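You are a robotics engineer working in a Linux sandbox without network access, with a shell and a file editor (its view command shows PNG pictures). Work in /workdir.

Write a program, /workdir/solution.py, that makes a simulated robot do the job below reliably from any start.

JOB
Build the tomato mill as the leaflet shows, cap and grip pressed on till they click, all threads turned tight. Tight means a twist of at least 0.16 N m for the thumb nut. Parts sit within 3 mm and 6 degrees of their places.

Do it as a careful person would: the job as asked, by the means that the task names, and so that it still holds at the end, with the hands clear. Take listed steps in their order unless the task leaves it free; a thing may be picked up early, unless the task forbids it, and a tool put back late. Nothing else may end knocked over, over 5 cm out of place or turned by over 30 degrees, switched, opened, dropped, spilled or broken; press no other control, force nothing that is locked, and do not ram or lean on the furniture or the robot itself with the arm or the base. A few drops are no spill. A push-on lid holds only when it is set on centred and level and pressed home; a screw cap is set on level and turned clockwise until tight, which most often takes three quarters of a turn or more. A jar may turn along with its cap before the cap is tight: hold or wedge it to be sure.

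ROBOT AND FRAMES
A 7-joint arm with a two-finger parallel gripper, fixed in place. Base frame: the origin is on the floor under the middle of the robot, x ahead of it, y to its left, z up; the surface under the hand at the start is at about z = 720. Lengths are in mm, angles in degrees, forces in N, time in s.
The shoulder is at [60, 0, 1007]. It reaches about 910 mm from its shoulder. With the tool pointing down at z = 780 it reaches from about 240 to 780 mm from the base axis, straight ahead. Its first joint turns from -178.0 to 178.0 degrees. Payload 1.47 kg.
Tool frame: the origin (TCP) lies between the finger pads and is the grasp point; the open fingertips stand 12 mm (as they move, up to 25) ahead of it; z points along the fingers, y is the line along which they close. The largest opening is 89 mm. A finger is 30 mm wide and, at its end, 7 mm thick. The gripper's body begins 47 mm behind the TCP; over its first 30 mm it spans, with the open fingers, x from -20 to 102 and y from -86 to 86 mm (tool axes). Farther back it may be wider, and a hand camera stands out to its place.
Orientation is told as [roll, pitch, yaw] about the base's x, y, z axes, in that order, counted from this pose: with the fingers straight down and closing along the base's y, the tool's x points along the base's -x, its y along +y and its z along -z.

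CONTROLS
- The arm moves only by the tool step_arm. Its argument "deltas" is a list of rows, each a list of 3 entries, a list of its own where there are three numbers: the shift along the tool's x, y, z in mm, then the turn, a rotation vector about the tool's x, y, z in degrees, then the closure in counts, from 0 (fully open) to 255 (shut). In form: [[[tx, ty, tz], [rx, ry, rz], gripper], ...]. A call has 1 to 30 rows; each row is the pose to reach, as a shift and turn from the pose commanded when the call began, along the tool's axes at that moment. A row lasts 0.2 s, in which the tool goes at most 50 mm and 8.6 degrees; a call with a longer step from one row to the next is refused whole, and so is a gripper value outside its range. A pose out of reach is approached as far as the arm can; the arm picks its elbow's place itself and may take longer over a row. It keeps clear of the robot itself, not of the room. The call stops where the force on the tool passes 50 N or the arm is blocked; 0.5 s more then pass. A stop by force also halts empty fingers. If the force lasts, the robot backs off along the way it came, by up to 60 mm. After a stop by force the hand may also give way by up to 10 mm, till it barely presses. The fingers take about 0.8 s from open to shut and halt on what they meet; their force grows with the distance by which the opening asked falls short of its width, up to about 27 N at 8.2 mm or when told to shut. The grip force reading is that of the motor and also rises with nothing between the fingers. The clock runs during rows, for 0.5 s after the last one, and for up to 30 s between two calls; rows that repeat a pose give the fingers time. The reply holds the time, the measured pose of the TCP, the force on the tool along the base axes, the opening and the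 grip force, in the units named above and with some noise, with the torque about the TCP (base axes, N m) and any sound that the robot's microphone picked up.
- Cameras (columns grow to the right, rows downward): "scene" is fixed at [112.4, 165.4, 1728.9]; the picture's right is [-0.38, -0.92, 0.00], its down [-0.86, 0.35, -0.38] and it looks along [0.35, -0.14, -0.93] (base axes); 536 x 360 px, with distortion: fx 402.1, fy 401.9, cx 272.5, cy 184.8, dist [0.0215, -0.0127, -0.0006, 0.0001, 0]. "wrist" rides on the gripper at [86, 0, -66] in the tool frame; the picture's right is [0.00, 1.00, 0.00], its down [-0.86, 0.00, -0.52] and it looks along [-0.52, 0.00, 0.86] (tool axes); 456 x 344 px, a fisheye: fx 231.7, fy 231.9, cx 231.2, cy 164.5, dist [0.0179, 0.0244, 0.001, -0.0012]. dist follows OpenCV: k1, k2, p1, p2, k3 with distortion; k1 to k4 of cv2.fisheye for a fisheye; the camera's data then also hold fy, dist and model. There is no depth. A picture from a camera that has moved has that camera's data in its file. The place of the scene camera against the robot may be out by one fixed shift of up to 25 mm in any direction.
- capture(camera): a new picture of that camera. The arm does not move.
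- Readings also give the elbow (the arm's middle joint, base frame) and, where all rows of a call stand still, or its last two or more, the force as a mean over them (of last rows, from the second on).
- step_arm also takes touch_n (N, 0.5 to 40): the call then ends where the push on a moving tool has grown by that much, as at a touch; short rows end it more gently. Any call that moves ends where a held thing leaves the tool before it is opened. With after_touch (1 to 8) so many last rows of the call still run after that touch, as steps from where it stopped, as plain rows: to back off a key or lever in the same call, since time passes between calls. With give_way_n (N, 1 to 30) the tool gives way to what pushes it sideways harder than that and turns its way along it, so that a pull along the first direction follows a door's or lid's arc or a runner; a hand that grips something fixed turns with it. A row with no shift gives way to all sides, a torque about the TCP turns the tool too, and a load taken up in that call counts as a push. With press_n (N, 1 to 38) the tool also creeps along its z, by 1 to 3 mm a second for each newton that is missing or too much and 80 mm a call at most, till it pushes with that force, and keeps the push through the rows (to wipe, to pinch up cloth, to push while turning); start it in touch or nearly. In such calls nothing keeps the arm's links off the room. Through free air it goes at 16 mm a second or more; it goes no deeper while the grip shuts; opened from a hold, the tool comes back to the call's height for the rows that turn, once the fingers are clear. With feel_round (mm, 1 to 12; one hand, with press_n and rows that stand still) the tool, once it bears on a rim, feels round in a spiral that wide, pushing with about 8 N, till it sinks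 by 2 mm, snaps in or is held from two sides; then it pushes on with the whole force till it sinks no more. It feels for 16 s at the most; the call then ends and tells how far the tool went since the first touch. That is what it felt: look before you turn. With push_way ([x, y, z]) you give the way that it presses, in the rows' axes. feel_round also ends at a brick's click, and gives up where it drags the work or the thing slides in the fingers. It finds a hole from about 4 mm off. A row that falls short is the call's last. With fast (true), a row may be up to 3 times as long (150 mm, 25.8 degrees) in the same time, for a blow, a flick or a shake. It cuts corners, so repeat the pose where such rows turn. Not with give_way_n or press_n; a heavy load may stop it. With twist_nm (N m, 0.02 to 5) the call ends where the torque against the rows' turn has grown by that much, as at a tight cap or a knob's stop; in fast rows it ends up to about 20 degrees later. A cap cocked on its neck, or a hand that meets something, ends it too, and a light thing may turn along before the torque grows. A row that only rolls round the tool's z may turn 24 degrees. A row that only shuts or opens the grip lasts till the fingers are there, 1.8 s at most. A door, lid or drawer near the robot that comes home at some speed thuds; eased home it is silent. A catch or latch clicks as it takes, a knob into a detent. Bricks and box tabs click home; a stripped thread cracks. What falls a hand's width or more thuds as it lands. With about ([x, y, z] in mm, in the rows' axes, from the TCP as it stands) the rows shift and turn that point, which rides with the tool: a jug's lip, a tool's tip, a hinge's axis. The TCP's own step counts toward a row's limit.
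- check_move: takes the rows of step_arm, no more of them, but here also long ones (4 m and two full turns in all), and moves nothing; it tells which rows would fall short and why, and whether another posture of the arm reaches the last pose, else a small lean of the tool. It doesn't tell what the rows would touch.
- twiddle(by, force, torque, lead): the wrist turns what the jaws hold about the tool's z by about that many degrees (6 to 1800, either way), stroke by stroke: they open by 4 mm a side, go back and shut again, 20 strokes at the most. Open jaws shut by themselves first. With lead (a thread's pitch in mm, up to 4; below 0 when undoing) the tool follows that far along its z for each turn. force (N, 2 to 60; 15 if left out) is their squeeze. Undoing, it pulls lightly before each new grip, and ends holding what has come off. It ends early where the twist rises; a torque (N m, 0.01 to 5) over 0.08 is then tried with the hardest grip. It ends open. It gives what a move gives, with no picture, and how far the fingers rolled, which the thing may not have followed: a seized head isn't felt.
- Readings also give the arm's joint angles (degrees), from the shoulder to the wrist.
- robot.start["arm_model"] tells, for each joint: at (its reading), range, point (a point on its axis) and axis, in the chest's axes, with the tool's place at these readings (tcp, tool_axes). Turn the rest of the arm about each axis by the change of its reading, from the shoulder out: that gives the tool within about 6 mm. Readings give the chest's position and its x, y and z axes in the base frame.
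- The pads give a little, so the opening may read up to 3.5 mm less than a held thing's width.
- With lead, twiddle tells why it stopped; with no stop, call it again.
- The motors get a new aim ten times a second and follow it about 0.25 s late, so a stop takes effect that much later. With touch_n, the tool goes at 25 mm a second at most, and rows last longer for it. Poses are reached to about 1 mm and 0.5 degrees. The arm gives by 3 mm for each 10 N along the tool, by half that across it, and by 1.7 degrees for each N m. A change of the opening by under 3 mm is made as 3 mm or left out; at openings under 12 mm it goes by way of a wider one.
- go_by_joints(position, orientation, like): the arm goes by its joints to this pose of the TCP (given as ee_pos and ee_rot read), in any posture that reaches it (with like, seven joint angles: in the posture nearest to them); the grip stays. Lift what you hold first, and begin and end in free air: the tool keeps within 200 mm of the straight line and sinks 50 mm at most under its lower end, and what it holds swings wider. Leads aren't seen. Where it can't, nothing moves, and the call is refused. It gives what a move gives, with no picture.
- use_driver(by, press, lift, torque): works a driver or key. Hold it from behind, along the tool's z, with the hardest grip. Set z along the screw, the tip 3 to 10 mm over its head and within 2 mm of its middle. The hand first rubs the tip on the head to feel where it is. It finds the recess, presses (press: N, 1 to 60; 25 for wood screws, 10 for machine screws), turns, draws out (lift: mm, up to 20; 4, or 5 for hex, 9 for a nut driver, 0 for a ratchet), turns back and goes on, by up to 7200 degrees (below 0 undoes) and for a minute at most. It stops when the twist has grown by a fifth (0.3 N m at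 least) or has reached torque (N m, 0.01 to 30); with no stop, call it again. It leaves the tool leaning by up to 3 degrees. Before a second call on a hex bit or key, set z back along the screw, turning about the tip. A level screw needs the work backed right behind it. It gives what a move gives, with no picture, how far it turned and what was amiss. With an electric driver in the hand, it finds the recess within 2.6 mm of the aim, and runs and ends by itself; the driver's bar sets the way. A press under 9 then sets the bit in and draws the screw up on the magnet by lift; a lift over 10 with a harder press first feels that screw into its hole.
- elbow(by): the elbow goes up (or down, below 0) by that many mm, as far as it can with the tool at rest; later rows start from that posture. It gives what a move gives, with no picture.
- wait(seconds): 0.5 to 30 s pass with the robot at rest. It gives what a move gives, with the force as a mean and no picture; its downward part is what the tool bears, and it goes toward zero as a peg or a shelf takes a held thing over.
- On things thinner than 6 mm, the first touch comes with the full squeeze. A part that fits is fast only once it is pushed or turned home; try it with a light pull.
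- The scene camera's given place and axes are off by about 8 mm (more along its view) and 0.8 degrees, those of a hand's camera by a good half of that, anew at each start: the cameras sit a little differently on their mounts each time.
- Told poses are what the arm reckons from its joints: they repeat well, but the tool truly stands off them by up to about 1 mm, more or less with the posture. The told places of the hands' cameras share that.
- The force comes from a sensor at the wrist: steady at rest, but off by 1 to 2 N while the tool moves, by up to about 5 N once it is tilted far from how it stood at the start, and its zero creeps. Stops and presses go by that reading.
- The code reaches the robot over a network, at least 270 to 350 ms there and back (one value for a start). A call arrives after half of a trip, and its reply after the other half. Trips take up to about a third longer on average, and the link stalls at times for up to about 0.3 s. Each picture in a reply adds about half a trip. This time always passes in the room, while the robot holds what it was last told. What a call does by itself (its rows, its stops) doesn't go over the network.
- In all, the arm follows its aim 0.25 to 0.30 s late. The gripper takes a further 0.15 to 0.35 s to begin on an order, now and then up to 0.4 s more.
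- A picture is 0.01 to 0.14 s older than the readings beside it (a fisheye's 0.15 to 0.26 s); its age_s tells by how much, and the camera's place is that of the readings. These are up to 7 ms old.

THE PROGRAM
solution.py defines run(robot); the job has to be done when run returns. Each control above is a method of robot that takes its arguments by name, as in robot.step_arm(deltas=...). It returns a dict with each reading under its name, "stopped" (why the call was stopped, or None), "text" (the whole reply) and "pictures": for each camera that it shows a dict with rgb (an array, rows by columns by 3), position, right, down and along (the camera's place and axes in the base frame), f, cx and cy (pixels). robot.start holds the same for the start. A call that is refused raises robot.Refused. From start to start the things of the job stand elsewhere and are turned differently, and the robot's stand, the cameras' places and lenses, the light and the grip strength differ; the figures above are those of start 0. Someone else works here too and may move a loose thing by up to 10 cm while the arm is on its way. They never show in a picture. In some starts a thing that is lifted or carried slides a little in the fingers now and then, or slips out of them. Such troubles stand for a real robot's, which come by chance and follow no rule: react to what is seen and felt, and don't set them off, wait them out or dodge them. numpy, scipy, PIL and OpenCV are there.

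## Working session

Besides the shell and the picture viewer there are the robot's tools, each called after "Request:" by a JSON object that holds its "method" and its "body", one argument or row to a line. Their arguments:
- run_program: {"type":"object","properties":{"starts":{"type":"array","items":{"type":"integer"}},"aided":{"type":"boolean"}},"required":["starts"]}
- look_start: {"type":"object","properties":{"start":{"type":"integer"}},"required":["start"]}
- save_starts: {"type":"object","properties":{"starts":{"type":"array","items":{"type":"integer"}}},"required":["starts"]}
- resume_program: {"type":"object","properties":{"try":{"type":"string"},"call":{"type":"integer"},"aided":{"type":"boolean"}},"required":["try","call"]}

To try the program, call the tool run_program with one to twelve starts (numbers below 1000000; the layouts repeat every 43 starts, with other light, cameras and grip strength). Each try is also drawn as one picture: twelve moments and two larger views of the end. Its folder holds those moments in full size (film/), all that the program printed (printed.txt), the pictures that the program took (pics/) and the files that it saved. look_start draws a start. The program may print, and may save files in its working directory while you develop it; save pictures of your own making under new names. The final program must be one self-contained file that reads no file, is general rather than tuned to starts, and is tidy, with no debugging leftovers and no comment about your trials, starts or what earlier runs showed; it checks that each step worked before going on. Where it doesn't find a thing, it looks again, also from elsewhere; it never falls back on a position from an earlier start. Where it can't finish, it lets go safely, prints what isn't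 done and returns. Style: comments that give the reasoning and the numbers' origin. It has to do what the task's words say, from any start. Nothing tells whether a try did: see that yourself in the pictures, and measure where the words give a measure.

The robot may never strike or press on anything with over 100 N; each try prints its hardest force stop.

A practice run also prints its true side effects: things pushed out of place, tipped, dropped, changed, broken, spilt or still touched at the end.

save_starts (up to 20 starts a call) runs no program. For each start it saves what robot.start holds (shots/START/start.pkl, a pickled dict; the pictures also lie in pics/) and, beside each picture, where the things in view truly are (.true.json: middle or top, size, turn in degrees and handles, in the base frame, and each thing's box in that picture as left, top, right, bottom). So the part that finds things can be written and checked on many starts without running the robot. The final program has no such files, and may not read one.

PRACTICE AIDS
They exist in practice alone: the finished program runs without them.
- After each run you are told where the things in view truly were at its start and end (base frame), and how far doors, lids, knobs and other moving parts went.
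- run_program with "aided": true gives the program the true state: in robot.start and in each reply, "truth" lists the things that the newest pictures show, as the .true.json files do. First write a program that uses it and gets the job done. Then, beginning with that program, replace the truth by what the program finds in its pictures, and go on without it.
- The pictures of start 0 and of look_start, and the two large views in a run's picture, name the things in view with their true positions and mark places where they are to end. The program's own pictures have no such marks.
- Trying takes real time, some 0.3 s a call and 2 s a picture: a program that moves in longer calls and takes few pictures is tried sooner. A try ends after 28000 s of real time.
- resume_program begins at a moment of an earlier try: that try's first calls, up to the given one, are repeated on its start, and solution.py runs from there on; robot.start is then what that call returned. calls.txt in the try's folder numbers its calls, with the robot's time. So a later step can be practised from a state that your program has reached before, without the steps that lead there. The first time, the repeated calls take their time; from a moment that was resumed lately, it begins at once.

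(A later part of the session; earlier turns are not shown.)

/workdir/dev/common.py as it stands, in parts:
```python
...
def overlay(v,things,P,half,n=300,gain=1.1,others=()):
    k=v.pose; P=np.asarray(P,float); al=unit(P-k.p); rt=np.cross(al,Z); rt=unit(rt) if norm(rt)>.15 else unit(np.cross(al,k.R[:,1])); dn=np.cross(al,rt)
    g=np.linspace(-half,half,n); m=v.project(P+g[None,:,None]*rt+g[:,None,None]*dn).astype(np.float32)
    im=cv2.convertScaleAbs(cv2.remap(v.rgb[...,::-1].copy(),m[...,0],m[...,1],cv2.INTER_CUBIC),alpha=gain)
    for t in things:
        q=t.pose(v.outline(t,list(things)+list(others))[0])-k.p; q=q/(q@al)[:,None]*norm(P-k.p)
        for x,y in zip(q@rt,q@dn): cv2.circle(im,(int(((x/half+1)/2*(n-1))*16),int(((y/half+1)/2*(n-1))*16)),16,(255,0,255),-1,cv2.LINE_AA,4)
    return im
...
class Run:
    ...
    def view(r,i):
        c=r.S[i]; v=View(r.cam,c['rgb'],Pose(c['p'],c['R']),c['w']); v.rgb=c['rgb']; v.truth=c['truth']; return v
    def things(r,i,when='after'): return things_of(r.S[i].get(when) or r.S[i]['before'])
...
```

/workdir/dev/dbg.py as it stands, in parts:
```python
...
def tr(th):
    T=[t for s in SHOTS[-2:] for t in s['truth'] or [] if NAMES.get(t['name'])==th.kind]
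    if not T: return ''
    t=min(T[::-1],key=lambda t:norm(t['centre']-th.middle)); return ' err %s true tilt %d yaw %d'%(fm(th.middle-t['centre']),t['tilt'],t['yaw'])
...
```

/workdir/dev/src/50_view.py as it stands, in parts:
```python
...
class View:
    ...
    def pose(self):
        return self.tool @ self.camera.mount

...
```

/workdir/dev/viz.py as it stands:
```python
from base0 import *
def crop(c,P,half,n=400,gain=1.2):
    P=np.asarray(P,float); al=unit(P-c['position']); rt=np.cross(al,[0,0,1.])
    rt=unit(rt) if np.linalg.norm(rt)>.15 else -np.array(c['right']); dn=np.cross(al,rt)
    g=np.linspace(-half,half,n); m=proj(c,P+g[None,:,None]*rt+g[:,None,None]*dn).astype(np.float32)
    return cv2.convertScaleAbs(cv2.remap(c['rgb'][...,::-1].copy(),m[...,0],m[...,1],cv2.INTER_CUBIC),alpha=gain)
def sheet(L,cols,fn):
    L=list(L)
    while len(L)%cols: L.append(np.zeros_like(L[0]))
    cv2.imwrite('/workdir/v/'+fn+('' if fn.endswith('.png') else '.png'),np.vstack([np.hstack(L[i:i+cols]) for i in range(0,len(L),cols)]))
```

```bash
cd /workdir/dev; cat > v5.py <<'E'
from common import *
r=Run('028_start27'); ims=[]
I=[i for i,c in enumerate(r.S) if 146<c['n']<156]
for i in I[:3]:
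    v=r.view(i); T=r.things(i); t=[t for t in T if t.kind=='paddle'][0]; tr=[x for x in v.truth if x['name']=='mill paddle']
    print(i,r.S[i]['n'],t.middle,t.pose.tilt,{k:x for k,x in tr[0].items() if k in('centre','tilt','yaw','size')} if tr else '')
    ims.append(overlay(v,[t],t.middle,90,400,others=T))
r=Run('028_start8'); I=[i for i,c in enumerate(r.S) if 330<c['n']<359]
for i in I[:2]+I[-1:]:
    v=r.view(i); T=r.things(i,'before'); t=[t for t in T if t.kind=='crank'][0]; print(i,r.S[i]['n'],t.middle,t.pose.tilt)
    ims.append(overlay(v,[x for x in T if x.kind in('crank','board')],t.middle,90,400,others=T))
cv2.imwrite('/tmp/a.png',np.vstack([np.hstack(ims[:3]),np.hstack(ims[3:6])]))
E
OMP_NUM_THREADS=1 python v5.py; cd ../runs;  show(){ awk -v a="#$2" -v b="#$3" '$1==a{f=1} f{print} $1==b{exit}' $1/log.txt | grep -v '^  #' | cut -c1-170; }; show 028_start8 325 359
```

```text
45 148 [463.75077072  53.02853757 807.31466188] 18.244229745666726 {'centre': [359.0, -304.0, 787.0], 'size': [88.0, 88.0, 125.0], 'yaw': 93.0, 'tilt': 36}
46 150 [464.11551989  57.9252585  796.96554025] 3.543605748132509e-05 {'centre': [359.0, -304.0, 787.0], 'size': [88.0, 88.0, 125.0], 'yaw': 93.0, 'tilt': 36}
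47 153 [463.61272543  58.07984615 796.35599152] 0.00010538095437707948 {'centre': [359.0, -304.0, 787.0], 'size': [88.0, 88.0, 125.0], 'yaw': 93.0, 'tilt': 36}
85 333 [358.32572812 296.08449778 738.711212  ] 0.8529880205264995
86 335 [358.32572812 296.08449778 738.711212  ] 0.8529880205264995
92 358 [358.1569499  295.43708545 738.49934535] 0.0001808994538377778
see_mill d [-0.02 -0.15 0.03] sc 0.66 stand [269.1 413.3 808.3] tilt 0.0 yaw 131.5 err [0.1 -0.7 0.3] true tilt 0 yaw -48 (1.2s)
inspect True off [-0.0 0.2 0.6] sc 0.74 nut [208.0 482.4 891.1] tilt 0.0 yaw -108.5 err [0.0 0.4 1.1] true tilt 0 yaw 124 (2.0s)
do === nut call 330 mark 11 t 1117 (13.3s)
locate crank [358.4 296.2 738.0] tilt 0.0 yaw -131.4 err [0.4 1.2 1.0] true tilt 0 yaw -132 sc [0.56 0.60] (5.3s)
plan NONE (0.0s)
plan NONE (0.0s)
plan NONE (0.1s)
plan NONE (0.0s)
plan NONE (0.1s)
plan NONE (0.0s)
plan NONE (0.1s)
plan NONE (0.0s)
plan NONE (0.1s)
plan NONE (0.0s)
locate cap [423.8 296.1 739.0] tilt 0.0 yaw 157.1 err [-0.2 0.1 1.0] true tilt 0 yaw 64 sc [0.66 0.72] (5.3s)
plan lean 0 cost 1.6 tool [0.0 0.0 28.1] open 34 goal [526.7 294.0 730.0] tilt 0 (1.4s)
see_in_hand d [-0.00 0.09 -1.29] rot [-0.0 -0.0 -0.0] sc 0.74 cap [526.7 293.9 767.5] tilt 0.1 yaw -140.1 err [-0.3 -0.1 1.5] true tilt 0 yaw 70 (0.4s)
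set_down tilt 0 (0.5s)
locate crank [358.0 295.5 738.1] tilt 0.0 yaw -131.5 err [0.0 0.5 1.1] true tilt 0 yaw -132 sc [0.59 0.63] (3.0s)
plan NONE (0.0s)
plan NONE (0.0s)
plan NONE (0.1s)
plan NONE (0.0s)
plan NONE (0.1s)
plan NONE (0.0s)
plan NONE (0.1s)
plan NONE (0.0s)
plan NONE (0.1s)
plan NONE (0.0s)
TROUBLE no way to take the crank
```

View /tmp/a.png

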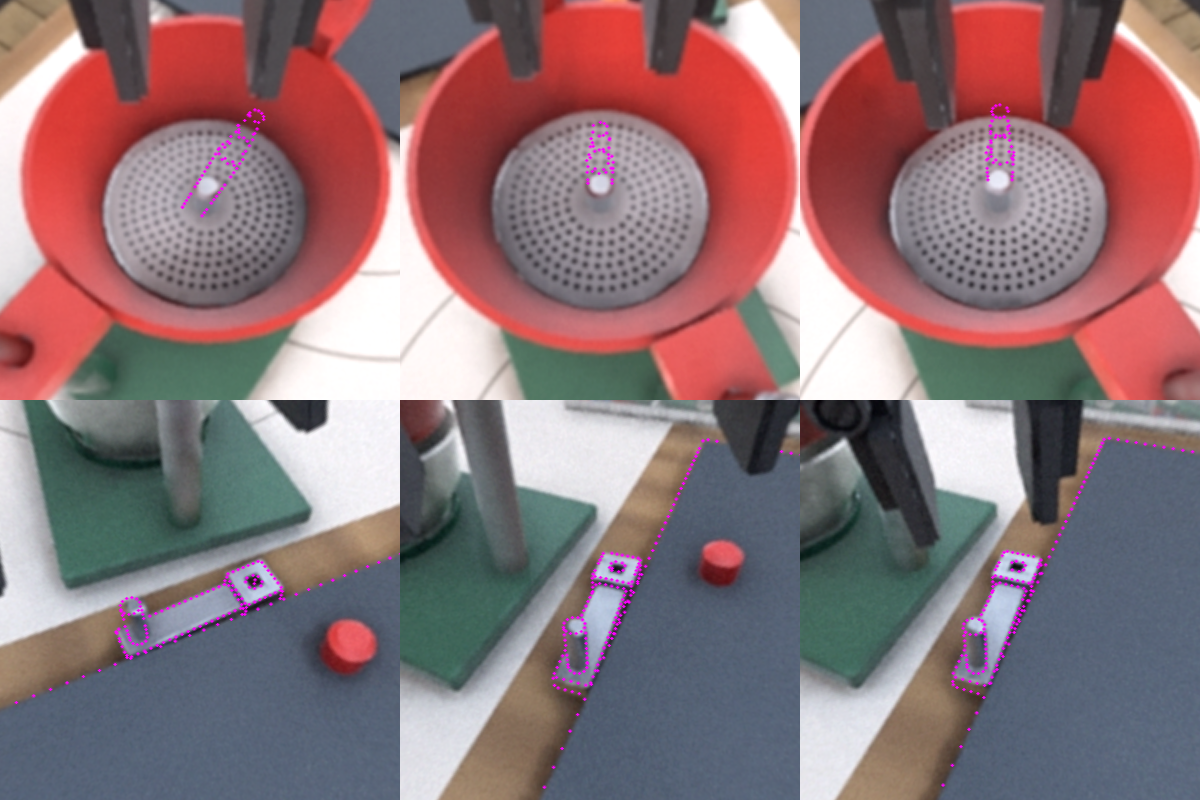

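```bash
cd /workdir/runs; show(){ awk -v a="#$2" -v b="#$3" '$1==a{f=1} f{print} $1==b{exit}' $1/log.txt | grep -v ' go_b \| picture' | cut -c1-175; }; show 028_start3 70 148 | grep -v 'step[15] \|wait\|touch_n.: 12'; echo; show 028_start15 232 256 | grep -v '^  #'; echo;  show 028_start39 300 470 | grep -v '^  #\|plan NONE' | cut -c1-150 | head -60
```

```text
see_mill d [0.14 -0.18 -0.01] sc 0.65 stand [544.8 42.3 808.3] tilt 0.0 yaw 84.5 err [-0.2 -0.7 0.3] true tilt 0 yaw 85 (0.4s)
inspect True off [0.3 0.7 -0.0] sc 0.71 hopper [545.1 43.0 820.2] tilt 0.0 yaw -95.1 err [0.1 0.0 0.2] true tilt 0 yaw -95 (1.2s)
do === hopper call 72 mark 2 t 172 (9.3s)
locate sieve [729.4 409.4 734.3] tilt 19.8 yaw -5.6 err [1.4 0.4 -4.7] true tilt 9 yaw -69 sc [0.60 0.64] (1.1s)
plan NONE (10.8s)
plan lean -30 cost 3.4 tool [-4.4 0.0 33.3] open 27 goal [545.1 43.0 791.0] tilt 0 (8.6s)
  #81 210s step12 {'touch_n': 5} p [727.6 410.1 760.2] F [-1.1 -1.0 2.7] T [0.14 -0.10 0.08] w 26.9 q [36 70 -2 47 -24 46 -123] STOP stopped in row 12: touch 
TROUBLE the fingers met something on their way to the sieve
locate sieve [733.6 408.7 738.5] tilt 8.8 yaw 2.4 err [0.6 -0.3 -0.5] true tilt 9 yaw -68 sc [0.73 0.79] (2.2s)
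plan lean -30 cost 3.4 tool [-4.4 0.0 33.3] open 27 goal [545.1 43.0 791.0] tilt 0 (7.2s)
  #97 250s step12 {'touch_n': 5} p [733.7 406.6 761.0] F [0.1 -0.6 0.1] T [0.07 0.02 0.04] w 26.9 q [30 68 -2 52 20 40 155]  
TROUBLE a move was stopped (stopped in row 5: the held thing left the tool; the commanded pose is now the measured one)
take_stock    stand [544.8 42.3 808.3] tilt 0.0 yaw 84.5 err [-0.2 -0.7 0.3] true tilt 0 yaw 85
   board [555.8 -239.7 724.6] tilt 0.2 yaw 91.9
   board [556.4 339.7 724.7] tilt 0.6 yaw 89.9
   leaflet [812.7 -136.6 853.1] tilt 63.0 yaw -92.0
   paddle [508.3 -326.9 793.4] tilt 0.3 yaw 90.5 err [0.3 0.1 1.4] true tilt 0 yaw 91
   bar [420.5 -243.4 735.6] tilt 2.1 yaw 91.9 err [-0.5 0.6 0.6] true tilt 0 yaw -88
   weight [575.7 -211.8 738.5] tilt 1.0 yaw -2.8 err [-0.3 0.2 0.5] true tilt 0 yaw -91
   sleeve [647.2 -284.5 740.7] tilt 1.2 yaw 0.3 err [0.2 -0.5 0.7] true tilt 0 yaw -165
   sleeve [682.5 -287.5 740.8] tilt 1.9 yaw 1.0 err [0.5 -0.5 0.8] true tilt 0 yaw -88
   nut [677.0 -124.7 736.2] tilt 1.8 yaw -0.1 err [0.0 -1.7 -0.8] true tilt 0 yaw -178
   nut [684.3 -345.4 738.6] tilt 5.5 yaw 2.8 err [0.3 -0.4 1.6] true tilt 0 yaw -178
   cap [520.6 -236.7 739.2] tilt 5.2 yaw -5.2 err [0.6 0.3 1.2] true tilt 0 yaw 129
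   bush [665.4 -202.5 739.9] tilt 1.8 yaw -0.4 err [0.4 -0.5 -0.1] true tilt 0 yaw 117
   crank [476.9 -189.4 748.2] tilt 1.0 yaw -88.5 err [-0.1 0.6 1.2] true tilt 0 yaw -88
   grip [457.5 -124.5 740.4] tilt 87.8 yaw -63.9 err [-0.5 -1.5 -0.6] true tilt 90 yaw -71
   sieve [734.8 410.1 738.2] tilt 10.1 yaw 0.3 err [1.8 0.1 0.2] true tilt 9 yaw -56 (1.3s)
locate sieve [733.9 409.3 735.3] tilt 14.5 yaw 5.3 err [0.9 -0.7 -2.7] true tilt 9 yaw -56 sc [0.58 0.68] (1.4s)
plan lean -30 cost 3.4 tool [-4.4 0.0 33.3] open 27 goal [545.1 43.0 791.0] tilt 0 (7.2s)
  #122 305s step13 {'touch_n': 5} p [736.8 402.7 760.8] F [-0.3 -1.5 4.8] T [0.05 -0.13 -0.04] w 26.9 q [25 75 3 39 26 51 143] STOP stopped in row 13: touch 
TROUBLE the fingers met something on their way to the sieve
locate sieve [735.2 409.4 733.1] tilt 14.2 yaw 8.7 err [0.2 -0.6 -4.9] true tilt 8 yaw -53 sc [0.64 0.68] (1.1s)
plan lean 30 cost 3.4 tool [4.4 0.0 33.3] open 27 goal [545.1 43.0 791.0] tilt 0 (6.6s)
  #133 334s step13 {'touch_n': 5} p [736.3 406.4 760.0] F [0.4 -0.5 2.4] T [0.05 0.01 0.03] w 26.9 q [29 72 2 44 7 45 2] STOP stopped in row 13: touch 
TROUBLE the fingers met something on their way to the sieve
locate sieve [738.0 411.8 733.5] tilt 20.8 yaw 14.9 err [2.0 0.8 -4.5] true tilt 8 yaw -51 sc [0.56 0.64] (1.0s)
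plan NONE (11.3s)
plan lean 30 cost 3.4 tool [4.4 0.0 33.3] open 27 goal [545.1 43.0 791.0] tilt 0 (12.5s)
  #144 380s step12 {'touch_n': 5} p [736.2 413.4 759.4] F [0.1 -0.1 2.1] T [0.02 0.06 0.00] w 26.9 q [36 72 -4 45 -17 44 46]  

locate bush [550.2 -300.9 740.9] tilt 0.0 yaw -164.6 err [0.2 0.1 0.9] true tilt 0 yaw -29 sc [0.78 0.76] (3.7s)
plan lean 0 cost 1.7 tool [0.0 0.0 36.5] open 41 goal [461.8 -57.6 874.2] tilt 0 (1.7s)
see_in_hand d [-0.00 0.33 -0.76] rot [-0.0 -0.0 0.0] sc 0.77 bush [461.4 -57.4 958.6] tilt 0.3 yaw -125.5 err [0.4 -0.4 1.6] true tilt 0 yaw 54 (0.4s)
see_mill d [-0.27 -0.39 0.05] sc 0.69 stand [461.5 -58.8 808.3] tilt 0.0 yaw 164.6 err [0.5 0.2 0.3] true tilt 0 yaw -16 (0.6s)
see_in_hand d [-0.00 -0.11 -3.13] rot [-0.0 -0.0 0.0] sc 0.78 bush [461.7 -58.3 960.5] tilt 0.0 yaw 164.6 err [0.7 -0.3 1.5] true tilt 0 yaw -16 (0.5s)
see_mill d [0.03 0.07 0.02] sc 0.73 stand [461.5 -58.7 808.4] tilt 0.0 yaw 164.6 err [0.5 0.3 0.4] true tilt 0 yaw -16 (1.2s)
see_guide sc 0.64 paddle [461.8 -57.8 857.6] tilt 0.0 yaw 164.7 err [0.8 0.2 1.6] true tilt 0 yaw 164 (0.1s)
TROUBLE the bush sits badly in the hand
see_in_hand d [-0.00 0.13 -0.05] rot [0.0 0.0 0.0] sc 0.77 bush [462.0 -58.0 957.6] tilt 0.1 yaw -125.6 err [1.0 -0.0 -1.4] true tilt 0 yaw -16 (0.4s)
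see_mill d [0.07 0.16 -0.01] sc 0.67 stand [461.6 -58.5 808.3] tilt 0.0 yaw 164.6 err [0.6 0.5 0.3] true tilt 0 yaw -16 (0.6s)
TROUBLE the bush sits badly in the hand
see_in_hand d [-0.00 -0.24 0.03] rot [-0.0 0.0 0.0] sc 0.79 bush [527.1 -339.4 767.8] tilt 0.3 yaw 140.1 err [0.1 0.6 0.8] true tilt 0 yaw -40 (0.4s)
set_down tilt 0 (0.9s)

locate nut [464.9 264.7 734.7] tilt 88.6 yaw 132.0 err [-0.1 -1.3 0.7] true tilt 90 yaw -137 sc [0.60 0.50] (3.7s)
plan lean 90 cost 9.1 tool [24.0 0.0 20.5] open 36 goal [163.7 520.6 733.5] tilt 25 (2.0s)
see_in_hand d [-7.19 1.17 -10.66] rot [-0.0 -48.6 0.0] sc 0.42 nut [166.9 511.6 766.0] tilt 73.4 yaw -80.2 err [1.9 2.6 -5.0] true tilt 126 yaw 128 (0
TROUBLE the nut has turned in the hand
see_in_hand d [-5.65 -0.38 -1.43] rot [0.0 -23.3 -0.0] sc 0.56 nut [162.0 519.2 768.9] tilt 113.3 yaw -99.4 err [1.0 -3.8 -8.1] true tilt 143 yaw 102 
TROUBLE the nut has turned in the hand
see_in_hand d [0.28 -0.04 -0.18] rot [-0.0 0.0 0.0] sc 0.54 nut [163.3 524.0 774.5] tilt 104.9 yaw -99.8 err [2.3 1.0 -2.5] true tilt 143 yaw 102 (0.5
set_down tilt 105 (0.6s)
locate nut [165.7 542.5 735.5] tilt 58.5 yaw 61.7 err [-0.3 -0.5 -1.5] true tilt 180 yaw 95 sc [0.52 0.46] (3.9s)
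plan lean 60 cost 6.2 tool [13.1 0.0 29.8] open 43 goal [179.9 542.3 730.0] tilt 0 (0.5s)
see_in_hand d [-1.45 0.34 0.84] rot [-0.0 -0.0 -0.0] sc 0.53 nut [180.2 542.3 763.0] tilt 0.2 yaw -99.9 err [2.2 1.3 -3.0] true tilt 122 yaw 131 (0.5s
set_down tilt 0 (0.9s)
locate nut [182.1 554.4 735.0] tilt 67.1 yaw 103.1 err [1.1 -2.6 -2.0] true tilt 180 yaw 110 sc [0.44 0.43] (3.9s)
plan lean 60 cost 6.7 tool [17.8 0.0 26.7] open 43 goal [179.9 542.3 730.0] tilt 0 (0.5s)
see_in_hand d [-0.41 0.67 0.24] rot [0.0 0.0 0.0] sc 0.54 nut [180.5 541.8 764.8] tilt 0.3 yaw -99.9 err [1.5 1.8 -4.2] true tilt 113 yaw 116 (0.5s)
set_down tilt 0 (1.1s)
locate nut [176.9 535.3 743.4] tilt 73.6 yaw -97.1 err [-0.1 0.3 -0.6] true tilt 90 yaw 170 sc [0.43 0.39] (4.5s)
plan lean -15 cost 3.7 tool [-12.0 0.0 31.1] open 43 goal [179.9 542.3 730.0] tilt 0 (0.7s)
see_in_hand d [0.80 0.96 4.82] rot [-0.0 16.4 -0.0] sc 0.63 nut [180.5 541.8 760.8] tilt 16.6 yaw -100.0 err [1.5 -0.2 -4.2] true tilt 163 yaw 99 (0.5
TROUBLE the nut has turned in the hand
see_in_hand d [0.02 -0.09 0.04] rot [0.0 -0.0 -0.0] sc 0.57 nut [179.4 542.6 765.5] tilt 0.2 yaw -60.1 err [0.4 0.6 0.5] true tilt 163 yaw 99 (0.5s)
set_down tilt 0 (0.7s)
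locate nut [178.2 544.0 738.2] tilt 177.7 yaw -176.1 err [1.2 0.0 1.2] true tilt 180 yaw 137 sc [0.64 0.66] (4.2s)
plan lean -105 cost 10.1 tool [-20.3 0.0 -7.3] open 43 goal [181.2 549.7 744.0] tilt 90 (0.7s)
see_in_hand d [0.69 0.86 0.11] rot [-0.0 19.9 -0.0] sc 0.83 nut [180.6 543.6 772.2] tilt 110.1 yaw -100.2 err [1.6 0.6 1.2] true tilt 108 yaw 163 (0.5
TROUBLE the nut has turned in the hand
see_in_hand d [0.08 -0.15 0.12] rot [-0.0 -0.0 -0.0] sc 0.83 nut [179.1 542.5 776.5] tilt 90.1 yaw -160.3 err [0.1 -0.5 0.5] true tilt 89 yaw 111 (0.5
set_down tilt 90 (0.7s)
locate nut [180.3 542.4 743.8] tilt 90.1 yaw 18.5 err [1.3 0.4 -0.2] true tilt 90 yaw 109 sc [0.47 0.47] (3.7s)
plan lean 60 cost 6.7 tool [17.8 0.0 26.7] open 43 goal [179.9 542.3 730.0] tilt 0 (0.5s)
see_in_hand d [-0.23 0.60 0.13] rot [0.0 0.0 0.0] sc 0.66 nut [180.1 542.7 765.2] tilt 0.2 yaw -99.8 err [1.1 0.7 0.2] true tilt 0 yaw 5 (0.5s)
set_down tilt 0 (1.2s)
locate nut [179.5 542.8 738.1] tilt 0.0 yaw -106.3 err [1.5 0.8 1.1] true tilt 0 yaw 5 sc [0.59 0.59] (3.5s)
plan lean 0 cost 1.7 tool [0.0 0.0 31.0] open 43 goal [348.6 475.6 882.6] tilt 0 (1.8s)
see_in_hand d [-0.00 0.75 -1.43] rot [0.0 -0.0 -0.0] sc 0.87 nut [348.6 476.3 934.4] tilt 0.1 yaw -56.1 err [0.6 0.3 1.4] true tilt 0 yaw 45 (0.4s)
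see_mill d [-0.38 -0.39 0.02] sc 0.61 stand [405.8 403.5 807.9] tilt 0.0 yaw 128.8 err [0.8 -0.5 -0.1] true tilt 0 yaw -51 (1.0s)
see_in_hand d [-0.00 0.08 -0.15] rot [-0.0 -0.0 0.0] sc 0.85 nut [347.9 475.2 932.8] tilt 0.1 yaw -125.9 err [-0.1 -0.8 -0.2] true tilt 0 yaw 45 (0.5s
see_mill d [0.17 -0.33 0.02] sc 0.55 stand [406.0 403.2 807.9] tilt 0.0 yaw 128.9 err [1.0 -0.8 -0.1] true tilt 0 yaw -51 (3.3s)
```

```bash
cd /workdir/dev; wc -l src/*.py; cat src/00* 2>/dev/null; cat src/10_geom.py src/20_solids.py src/30_parts.py
```

```text
  110 src/10_geom.py
  149 src/20_solids.py
   73 src/30_parts.py
  181 src/40_hand.py
  371 src/50_view.py
  193 src/60_grasp.py
  248 src/70_work.py
  143 src/75_hands.py
  384 src/80_build.py
 1852 total
import contextlib
import functools
import itertools
from typing import NamedTuple

import cv2
import numpy as np
from scipy.spatial import KDTree
from scipy.spatial.transform import Rotation

X, Y, Z = np.eye(3)
DOWN = np.diag([-1.0, 1.0, -1.0])   # the tool's axes at roll = pitch = yaw = 0


class Trouble(Exception):
    """A step did not work out; the caller may try it again."""


# ---------------------------------------------------------------- geometry

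def norm(v):
    return np.linalg.norm(v, axis=-1)


def unit(v):
    v = np.asarray(v, float)
    return v / np.maximum(norm(v), 1e-12)[..., None]


def turn(vector):
    """Rotation matrix of a rotation vector in degrees."""
    return cv2.Rodrigues(np.radians(np.asarray(vector, float)))[0]


def turn_of(matrix):
    return Rotation.from_matrix(matrix).as_rotvec(degrees=True)


def angle_between(a, b):
    return np.degrees(np.arctan2(norm(np.cross(a, b)), np.dot(a, b)))


def swing(a, b):
    """The smallest rotation that takes direction a to direction b."""
    axis = np.cross(a, b)
    if norm(axis) < 1e-9:
        axis = np.cross(a, X if abs(a[0]) < 0.9 else Y)
    return turn(unit(axis) * angle_between(a, b))


def heading(v):
    return np.degrees(np.arctan2(v[1], v[0]))


def wrap(angle, period=360.0):
    return (angle + period / 2) % period - period / 2


class Pose:
    """A rigid placement; a @ b chains two, a(points) places points."""

    def __init__(self, p=(0, 0, 0), R=None):
        self.p = np.array(p, float)
        self.R = np.eye(3) if R is None else np.array(R, float)

    def __matmul__(self, other):
        return Pose(self(other.p), self.R @ other.R)

    def __call__(self, points):
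        return np.asarray(points, float) @ self.R.T + self.p

    def local(self, points):
        return (np.asarray(points, float) - self.p) @ self.R

    def inverse(self):
        return Pose(-self.p @ self.R, self.R.T)

    def shifted(self, shift):
        return Pose(self.p + shift, self.R)

    def turned(self, R, about=None):
        about = self.p if about is None else about
        return Pose(about + R @ (self.p - about), R @ self.R)

    @property
    def axis(self):
        return self.R[:, 2]

    @property
    def tilt(self):
        return angle_between(self.axis, Z)

    @property
    def yaw(self):
        return heading((swing(self.axis, Z) @ self.R)[:, 0])


def upright(p, yaw=0.0):
    return Pose(p, turn(Z * yaw))


def twist(a, b):
    """The angle by which two poses are turned against each other."""
    return norm(turn_of(a.R.T @ b.R))


def between(a, b, share):
    return Pose(a.p + (b.p - a.p) * share, a.R @ turn(turn_of(a.R.T @ b.R) * share))


# ---------------------------------------------------------------- solids
# Each solid tells the signed distance of points from it, and its edges as seen
# from an eye: curves, each as (points, tangents), sampled about `step` mm apart.

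def line(a, b, step):
    a, b = np.asarray(a, float), np.asarray(b, float)
    n = max(1, round(norm(b - a) / step))
    return a + np.outer((np.arange(n) + 0.5) / n, b - a), np.tile(unit(b - a), (n, 1))


class Box:
    def __init__(self, x, y, z):
        low, high = np.array([x, y, z], float).T
        self.middle, self.half = (low + high) / 2, np.abs(high - low) / 2

    def distance(self, points):
        q = np.abs(points - self.middle) - self.half
        return norm(np.maximum(q, 0)) + np.minimum(q.max(-1), 0)

    def edges(self, eye, step):
        for k, signs in itertools.product(range(3), itertools.product((-1, 1), repeat=2)):
            ends = [self.middle + self.half * np.insert(signs, k, s) for s in (-1, 1)]
            yield line(*ends, step)


class Lathe:
    """The outline [(radius, z), ...], a closed polygon, spun round a line along z."""

    def __init__(self, outline, x=0.0):
        self.outline = np.array(outline, float)
        self.origin = X * x
        self.middle = self.origin + Z * (self.outline[:, 1].min() + self.outline[:, 1].max()) / 2
        self.half = np.array([self.outline[:, 0].max()] * 2 + [np.ptp(self.outline[:, 1]) / 2])
        self.sides = [(a, b) for a, b in zip(self.outline, np.roll(self.outline, -1, 0)) if a[0] or b[0]]

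    def distance(self, points):
        r, z = np.hypot(points[..., 0] - self.origin[0], points[..., 1]), points[..., 2]
        square, inside = np.full(r.shape, np.inf), np.zeros(r.shape, bool)
        for (r0, z0), (r1, z1) in self.sides:
            dr, dz, u, v = r1 - r0, z1 - z0, r - r0, z - z0
            t = np.clip((u * dr + v * dz) / (dr * dr + dz * dz), 0, 1)
            square = np.minimum(square, (u - t * dr) ** 2 + (v - t * dz) ** 2)
            if dz:
                inside ^= ((z0 > z) != (z1 > z)) & (u < v * dr / dz)
        return np.where(inside, -1, 1) * np.sqrt(square)

    def edges(self, eye, step):
        eye = eye - self.origin
        for r, z in self.outline[self.outline[:, 0] > 0]:
            a = np.linspace(0, 2 * np.pi, max(12, 4 * round(1.6 * r / step)), endpoint=False)
            yield (self.origin + np.c_[r * np.cos(a), r * np.sin(a), z + 0 * a],
                   np.c_[-np.sin(a), np.cos(a), 0 * a])
        for (r0, z0), (r1, z1) in self.sides:
            # A cone's outline lies where its surface is tangent to the line of sight.
            if abs(z1 - z0) > 2.5:
                cosine = (r0 + (r1 - r0) * (eye[2] - z0) / (z1 - z0)) / max(norm(eye[:2]), 1e-6)
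                for side in (-1, 1) if abs(cosine) < 1 else ():
                    a = np.arctan2(eye[1], eye[0]) + side * np.arccos(cosine)
                    out = np.array([np.cos(a), np.sin(a), 0])
                    yield line(self.origin + out * r0 + Z * z0, self.origin + out * r1 + Z * z1, step)


def rod(radius, bottom, top, x=0.0):
    return Lathe([(0, bottom), (radius, bottom), (radius, top), (0, top)], x)


class Blade:
    """The paddle's blade: a 2 mm sheet that winds from one azimuth and height to another."""

    def __init__(self, radius, start, end, low, high):
        self.radius, self.start, self.span = radius, np.radians(start), np.radians(end - start)
        self.low, self.rise = low, high - low
        self.middle, self.half = Z * (low + high) / 2, np.array([radius, radius, abs(self.rise) / 2 + 2])

    def at(self, share, r):
        a = self.start + share * self.span
        return np.stack([r * np.cos(a), r * np.sin(a), self.low + share * self.rise], -1)

    def distance(self, points):
        r = np.hypot(points[..., 0], points[..., 1])
        a = np.arctan2(points[..., 1], points[..., 0])
        share = np.clip(0.5 + wrap(a - self.start - self.span / 2, 2 * np.pi) / self.span, 0, 1)
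        return norm(points + Z - self.at(share, np.minimum(r, self.radius))) - 1

    def edges(self, eye, step):
        share = np.linspace(0, 1, round(abs(self.span) * self.radius / step))
        rim = self.at(share, self.radius)
        yield rim, unit(np.gradient(rim, axis=0))
        for end in np.array([0.0, 1.0]):
            yield line(self.at(end, 12), self.at(end, self.radius), step)


class Shape:
    """The union of some solids, less some holes."""

    def __init__(self, solids, holes=()):
        self.solids, self.holes = list(solids), list(holes)
        low = np.min([s.middle - s.half for s in solids], axis=0)
        high = np.max([s.middle + s.half for s in solids], axis=0)
        self.box = Box(*zip(low, high))
        self.middle, self.radius = self.box.middle, norm(self.box.half)

    def distance(self, points):
        d = np.min([s.distance(points) for s in self.solids], axis=0)
        for hole in self.holes:
            d = np.maximum(d, -hole.distance(points))
        return d

    def edges(self, eye, step):
        curves = [c for s in self.solids + self.holes for c in s.edges(eye, step)]
        points, tangents = (np.vstack(c) for c in zip(*curves))
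        on_surface = np.abs(self.distance(points)) < 0.45
        return points[on_surface], tangents[on_surface]

    @functools.cache
    def skin(self, step):
        """Points spread over the surface, about `step` mm apart."""
        axes = [np.arange(m - h - step / 2, m + h + step, step) for m, h in zip(self.middle, self.box.half)]
        grid = np.stack(np.meshgrid(*axes), -1).reshape(-1, 3)
        grid = grid[np.abs(self.distance(grid)) < 0.6 * step]
        slope = np.stack([self.distance(grid + e) - self.distance(grid - e) for e in 0.1 * np.eye(3)], -1)
        grid -= unit(slope) * self.distance(grid)[:, None]
        return np.vstack([grid, self.edges(self.middle, step)[0]])

    def coat(self):
        """Surface points well away from the edges, where a picture shows the thing's own colour."""
        step = max(2.0, self.radius / 12)
        points = self.skin(step)
        away = KDTree(self.edges(self.middle, step / 2)[0]).query(points)[0]
        return points[away > min(step, np.percentile(away, 75))]

    def blocks(self, starts, ends, margin=0.0):
        """Which of these straight lines pass through the shape (grown by margin)?"""
        starts, ends = np.broadcast_arrays(starts, ends)
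        length, way = norm(ends - starts), unit(ends - starts)
        with np.errstate(divide='ignore', invalid='ignore'):
            cuts = [(self.middle + s * (self.box.half + max(margin, 0) + 0.5) - starts) / way for s in (-1, 1)]
        t = np.maximum(np.nanmax(np.minimum(*cuts), axis=1), 0)
        last = np.minimum(np.nanmin(np.maximum(*cuts), axis=1), length)
        hit, live = np.zeros(len(t), bool), np.flatnonzero(t < last)
        while len(live):
            d = self.distance(starts[live] + way[live] * t[live, None]) - margin
            hit[live] = d < 0
            t[live] += np.maximum(d, 0.8)
            live = live[(d >= 0) & (t[live] < last[live])]
        return hit


# ---------------------------------------------------------------- the kit
# Sizes (mm) are those of the parts, measured in close pictures. Each part's
# origin is under its middle as it stands in the mill, z up.

TABLE = 720.0     # the surface under the hand
BOARD = 730.0     # the top of the two boards on which the parts are laid out
POST = 92.0       # the posts stand this far to either side of the mill's axis


def post(x):
    return Lathe([(0, 10), (9, 10), (9, 117), (4, 117), (4, 174.5), (3, 176.5), (0, 176.5)], x)


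def tube(bore, radius, height):
    return Shape([Lathe([(bore, 0), (radius, 0), (radius, height), (bore, height)])])


SHAPES = {
    'stand': Shape([Box((-110, 110), (-70, 70), (0, 10)), post(-POST), post(POST),
                    Lathe([(42.5, 10), (46.5, 10), (46.5, 14.5), (42.5, 14.5)])]),
    'bowl': Shape([Lathe([(0, 0), (39, 0), (52, 25), (57, 50.5), (54, 50.5), (35.5, 4), (0, 4)])]),
    'hopper': Shape([Lathe([(43, 0), (53, 0), (53, 3), (69.7, 55.5), (66, 55.5), (49.5, 3), (43, 3)]),
                     Box((68, 106), (-13, 13), (50, 65.6)), Box((-106, -68), (-13, 13), (50, 65.6))],
                    [rod(4.6, 49.8, 65.8, x) for x in (-POST, POST)]),
    'sieve': Shape([Lathe([(0, 0), (48.5, 0), (48.5, 3), (6, 3), (6, 22.5), (0, 22.5)])]),
    'paddle': Shape([Lathe([(6.5, 0), (11, 0), (11, 34), (5, 34), (5, 101), (0, 101), (0, 21), (6.5, 21)]),
                     Box((-3.2, 3.2), (-3.2, 3.2), (101, 115)), rod(2.6, 115, 124.6), Blade(44, 0, 330, 30.5, 3.5)]),
    'weight': tube(5.4, 20, 16),
    'sleeve': tube(4.5, 10, 20),
    'bar': Shape([Box((-106, 106), (-15, 15), (0, 10))],
                 [rod(4.6, -0.2, 10.2, -POST), rod(4.6, -0.2, 10.2, POST), rod(8.5, -0.2, 10.2)]),
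    'bush': Shape([Lathe([(5.3, 0), (8, 0), (8, 10), (13, 10), (13, 20), (5.3, 20)])]),
    'nut': Shape([Lathe([(4.2, 0), (8.3, 0), (8.3, 4), (14, 4), (14, 15), (4.2, 15)])]),
    'crank': Shape([Box((-10, 10), (-10, 10), (0, 12.4)), Box((10, 68), (-7.8, 7.8), (0.3, 8.2)), rod(4, 8.2, 33.4, 60)],
                   [Box((-3.55, 3.55), (-3.55, 3.55), (-0.2, 12.6))]),
    'cap': Shape([Lathe([(3, 0), (9.4, 0), (9.4, 12.8), (6.5, 16), (0, 16), (0, 10), (3, 10)])]),
    'grip': Shape([Lathe([(4.1, 0), (11, 0), (11, 35), (8, 38), (0, 38), (0, 27), (4.1, 27)])]),
    'peg': Shape([rod(6, 0, 17)]),
    'board': Shape([Box((-135, 135), (-160, 160), (0, 10))]),
    'leaflet': Shape([Box((-210, 210), (0, 297), (-3, 0))]),
}

# How many there are of each part; in this order they are looked for, the easiest first.
COUNT = {'hopper': 1, 'bowl': 1, 'paddle': 1, 'sieve': 1, 'bar': 1, 'weight': 1,
         'sleeve': 2, 'nut': 2, 'cap': 1, 'bush': 1, 'crank': 1, 'grip': 1}
SMALL = ('weight', 'sleeve', 'bush', 'nut', 'cap', 'grip')    # round, and can lie any way up
REVERSIBLE = ('weight', 'sleeve', 'bar')                      # the same either way up
# After this turn about the vertical a thing at rest looks the same again; the others are round.
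PERIOD = {'stand': 180, 'hopper': 180, 'bar': 180, 'board': 180, 'grip': 180, 'paddle': 360, 'crank': 360}
# Ways to lie, where the footprint depends on it; the leaflet leans at 63 degrees.
RESTS = {'grip': [turn(Y * 90), turn(Y * 0)], 'crank': [turn(X * a) for a in (0, 90)], 'leaflet': [turn(X * 63)]}
# Height over the table of what shows of a thing from above; 20 for the small parts.
SEEN_AT = {'stand': 10, 'board': 10, 'sieve': 12, 'hopper': 50, 'bowl': 50, 'paddle': 28}


class Thing:
    def __init__(self, kind, pose):
        self.kind, self.shape, self.pose = kind, SHAPES[kind], pose

    @property
    def middle(self):
        return self.pose(self.shape.middle)

    def turn_over(self):
        self.pose = self.pose @ Pose().turned(turn(X * 180), self.shape.middle)

    def distance(self, points, within=60.0):
        """Least distance of these points from the thing, or `within` if that is less."""
        local = self.pose.local(points)
        local = local[(np.abs(local - self.shape.middle) < self.shape.box.half + within).all(1)]
        return self.shape.distance(local).min(initial=within)
```

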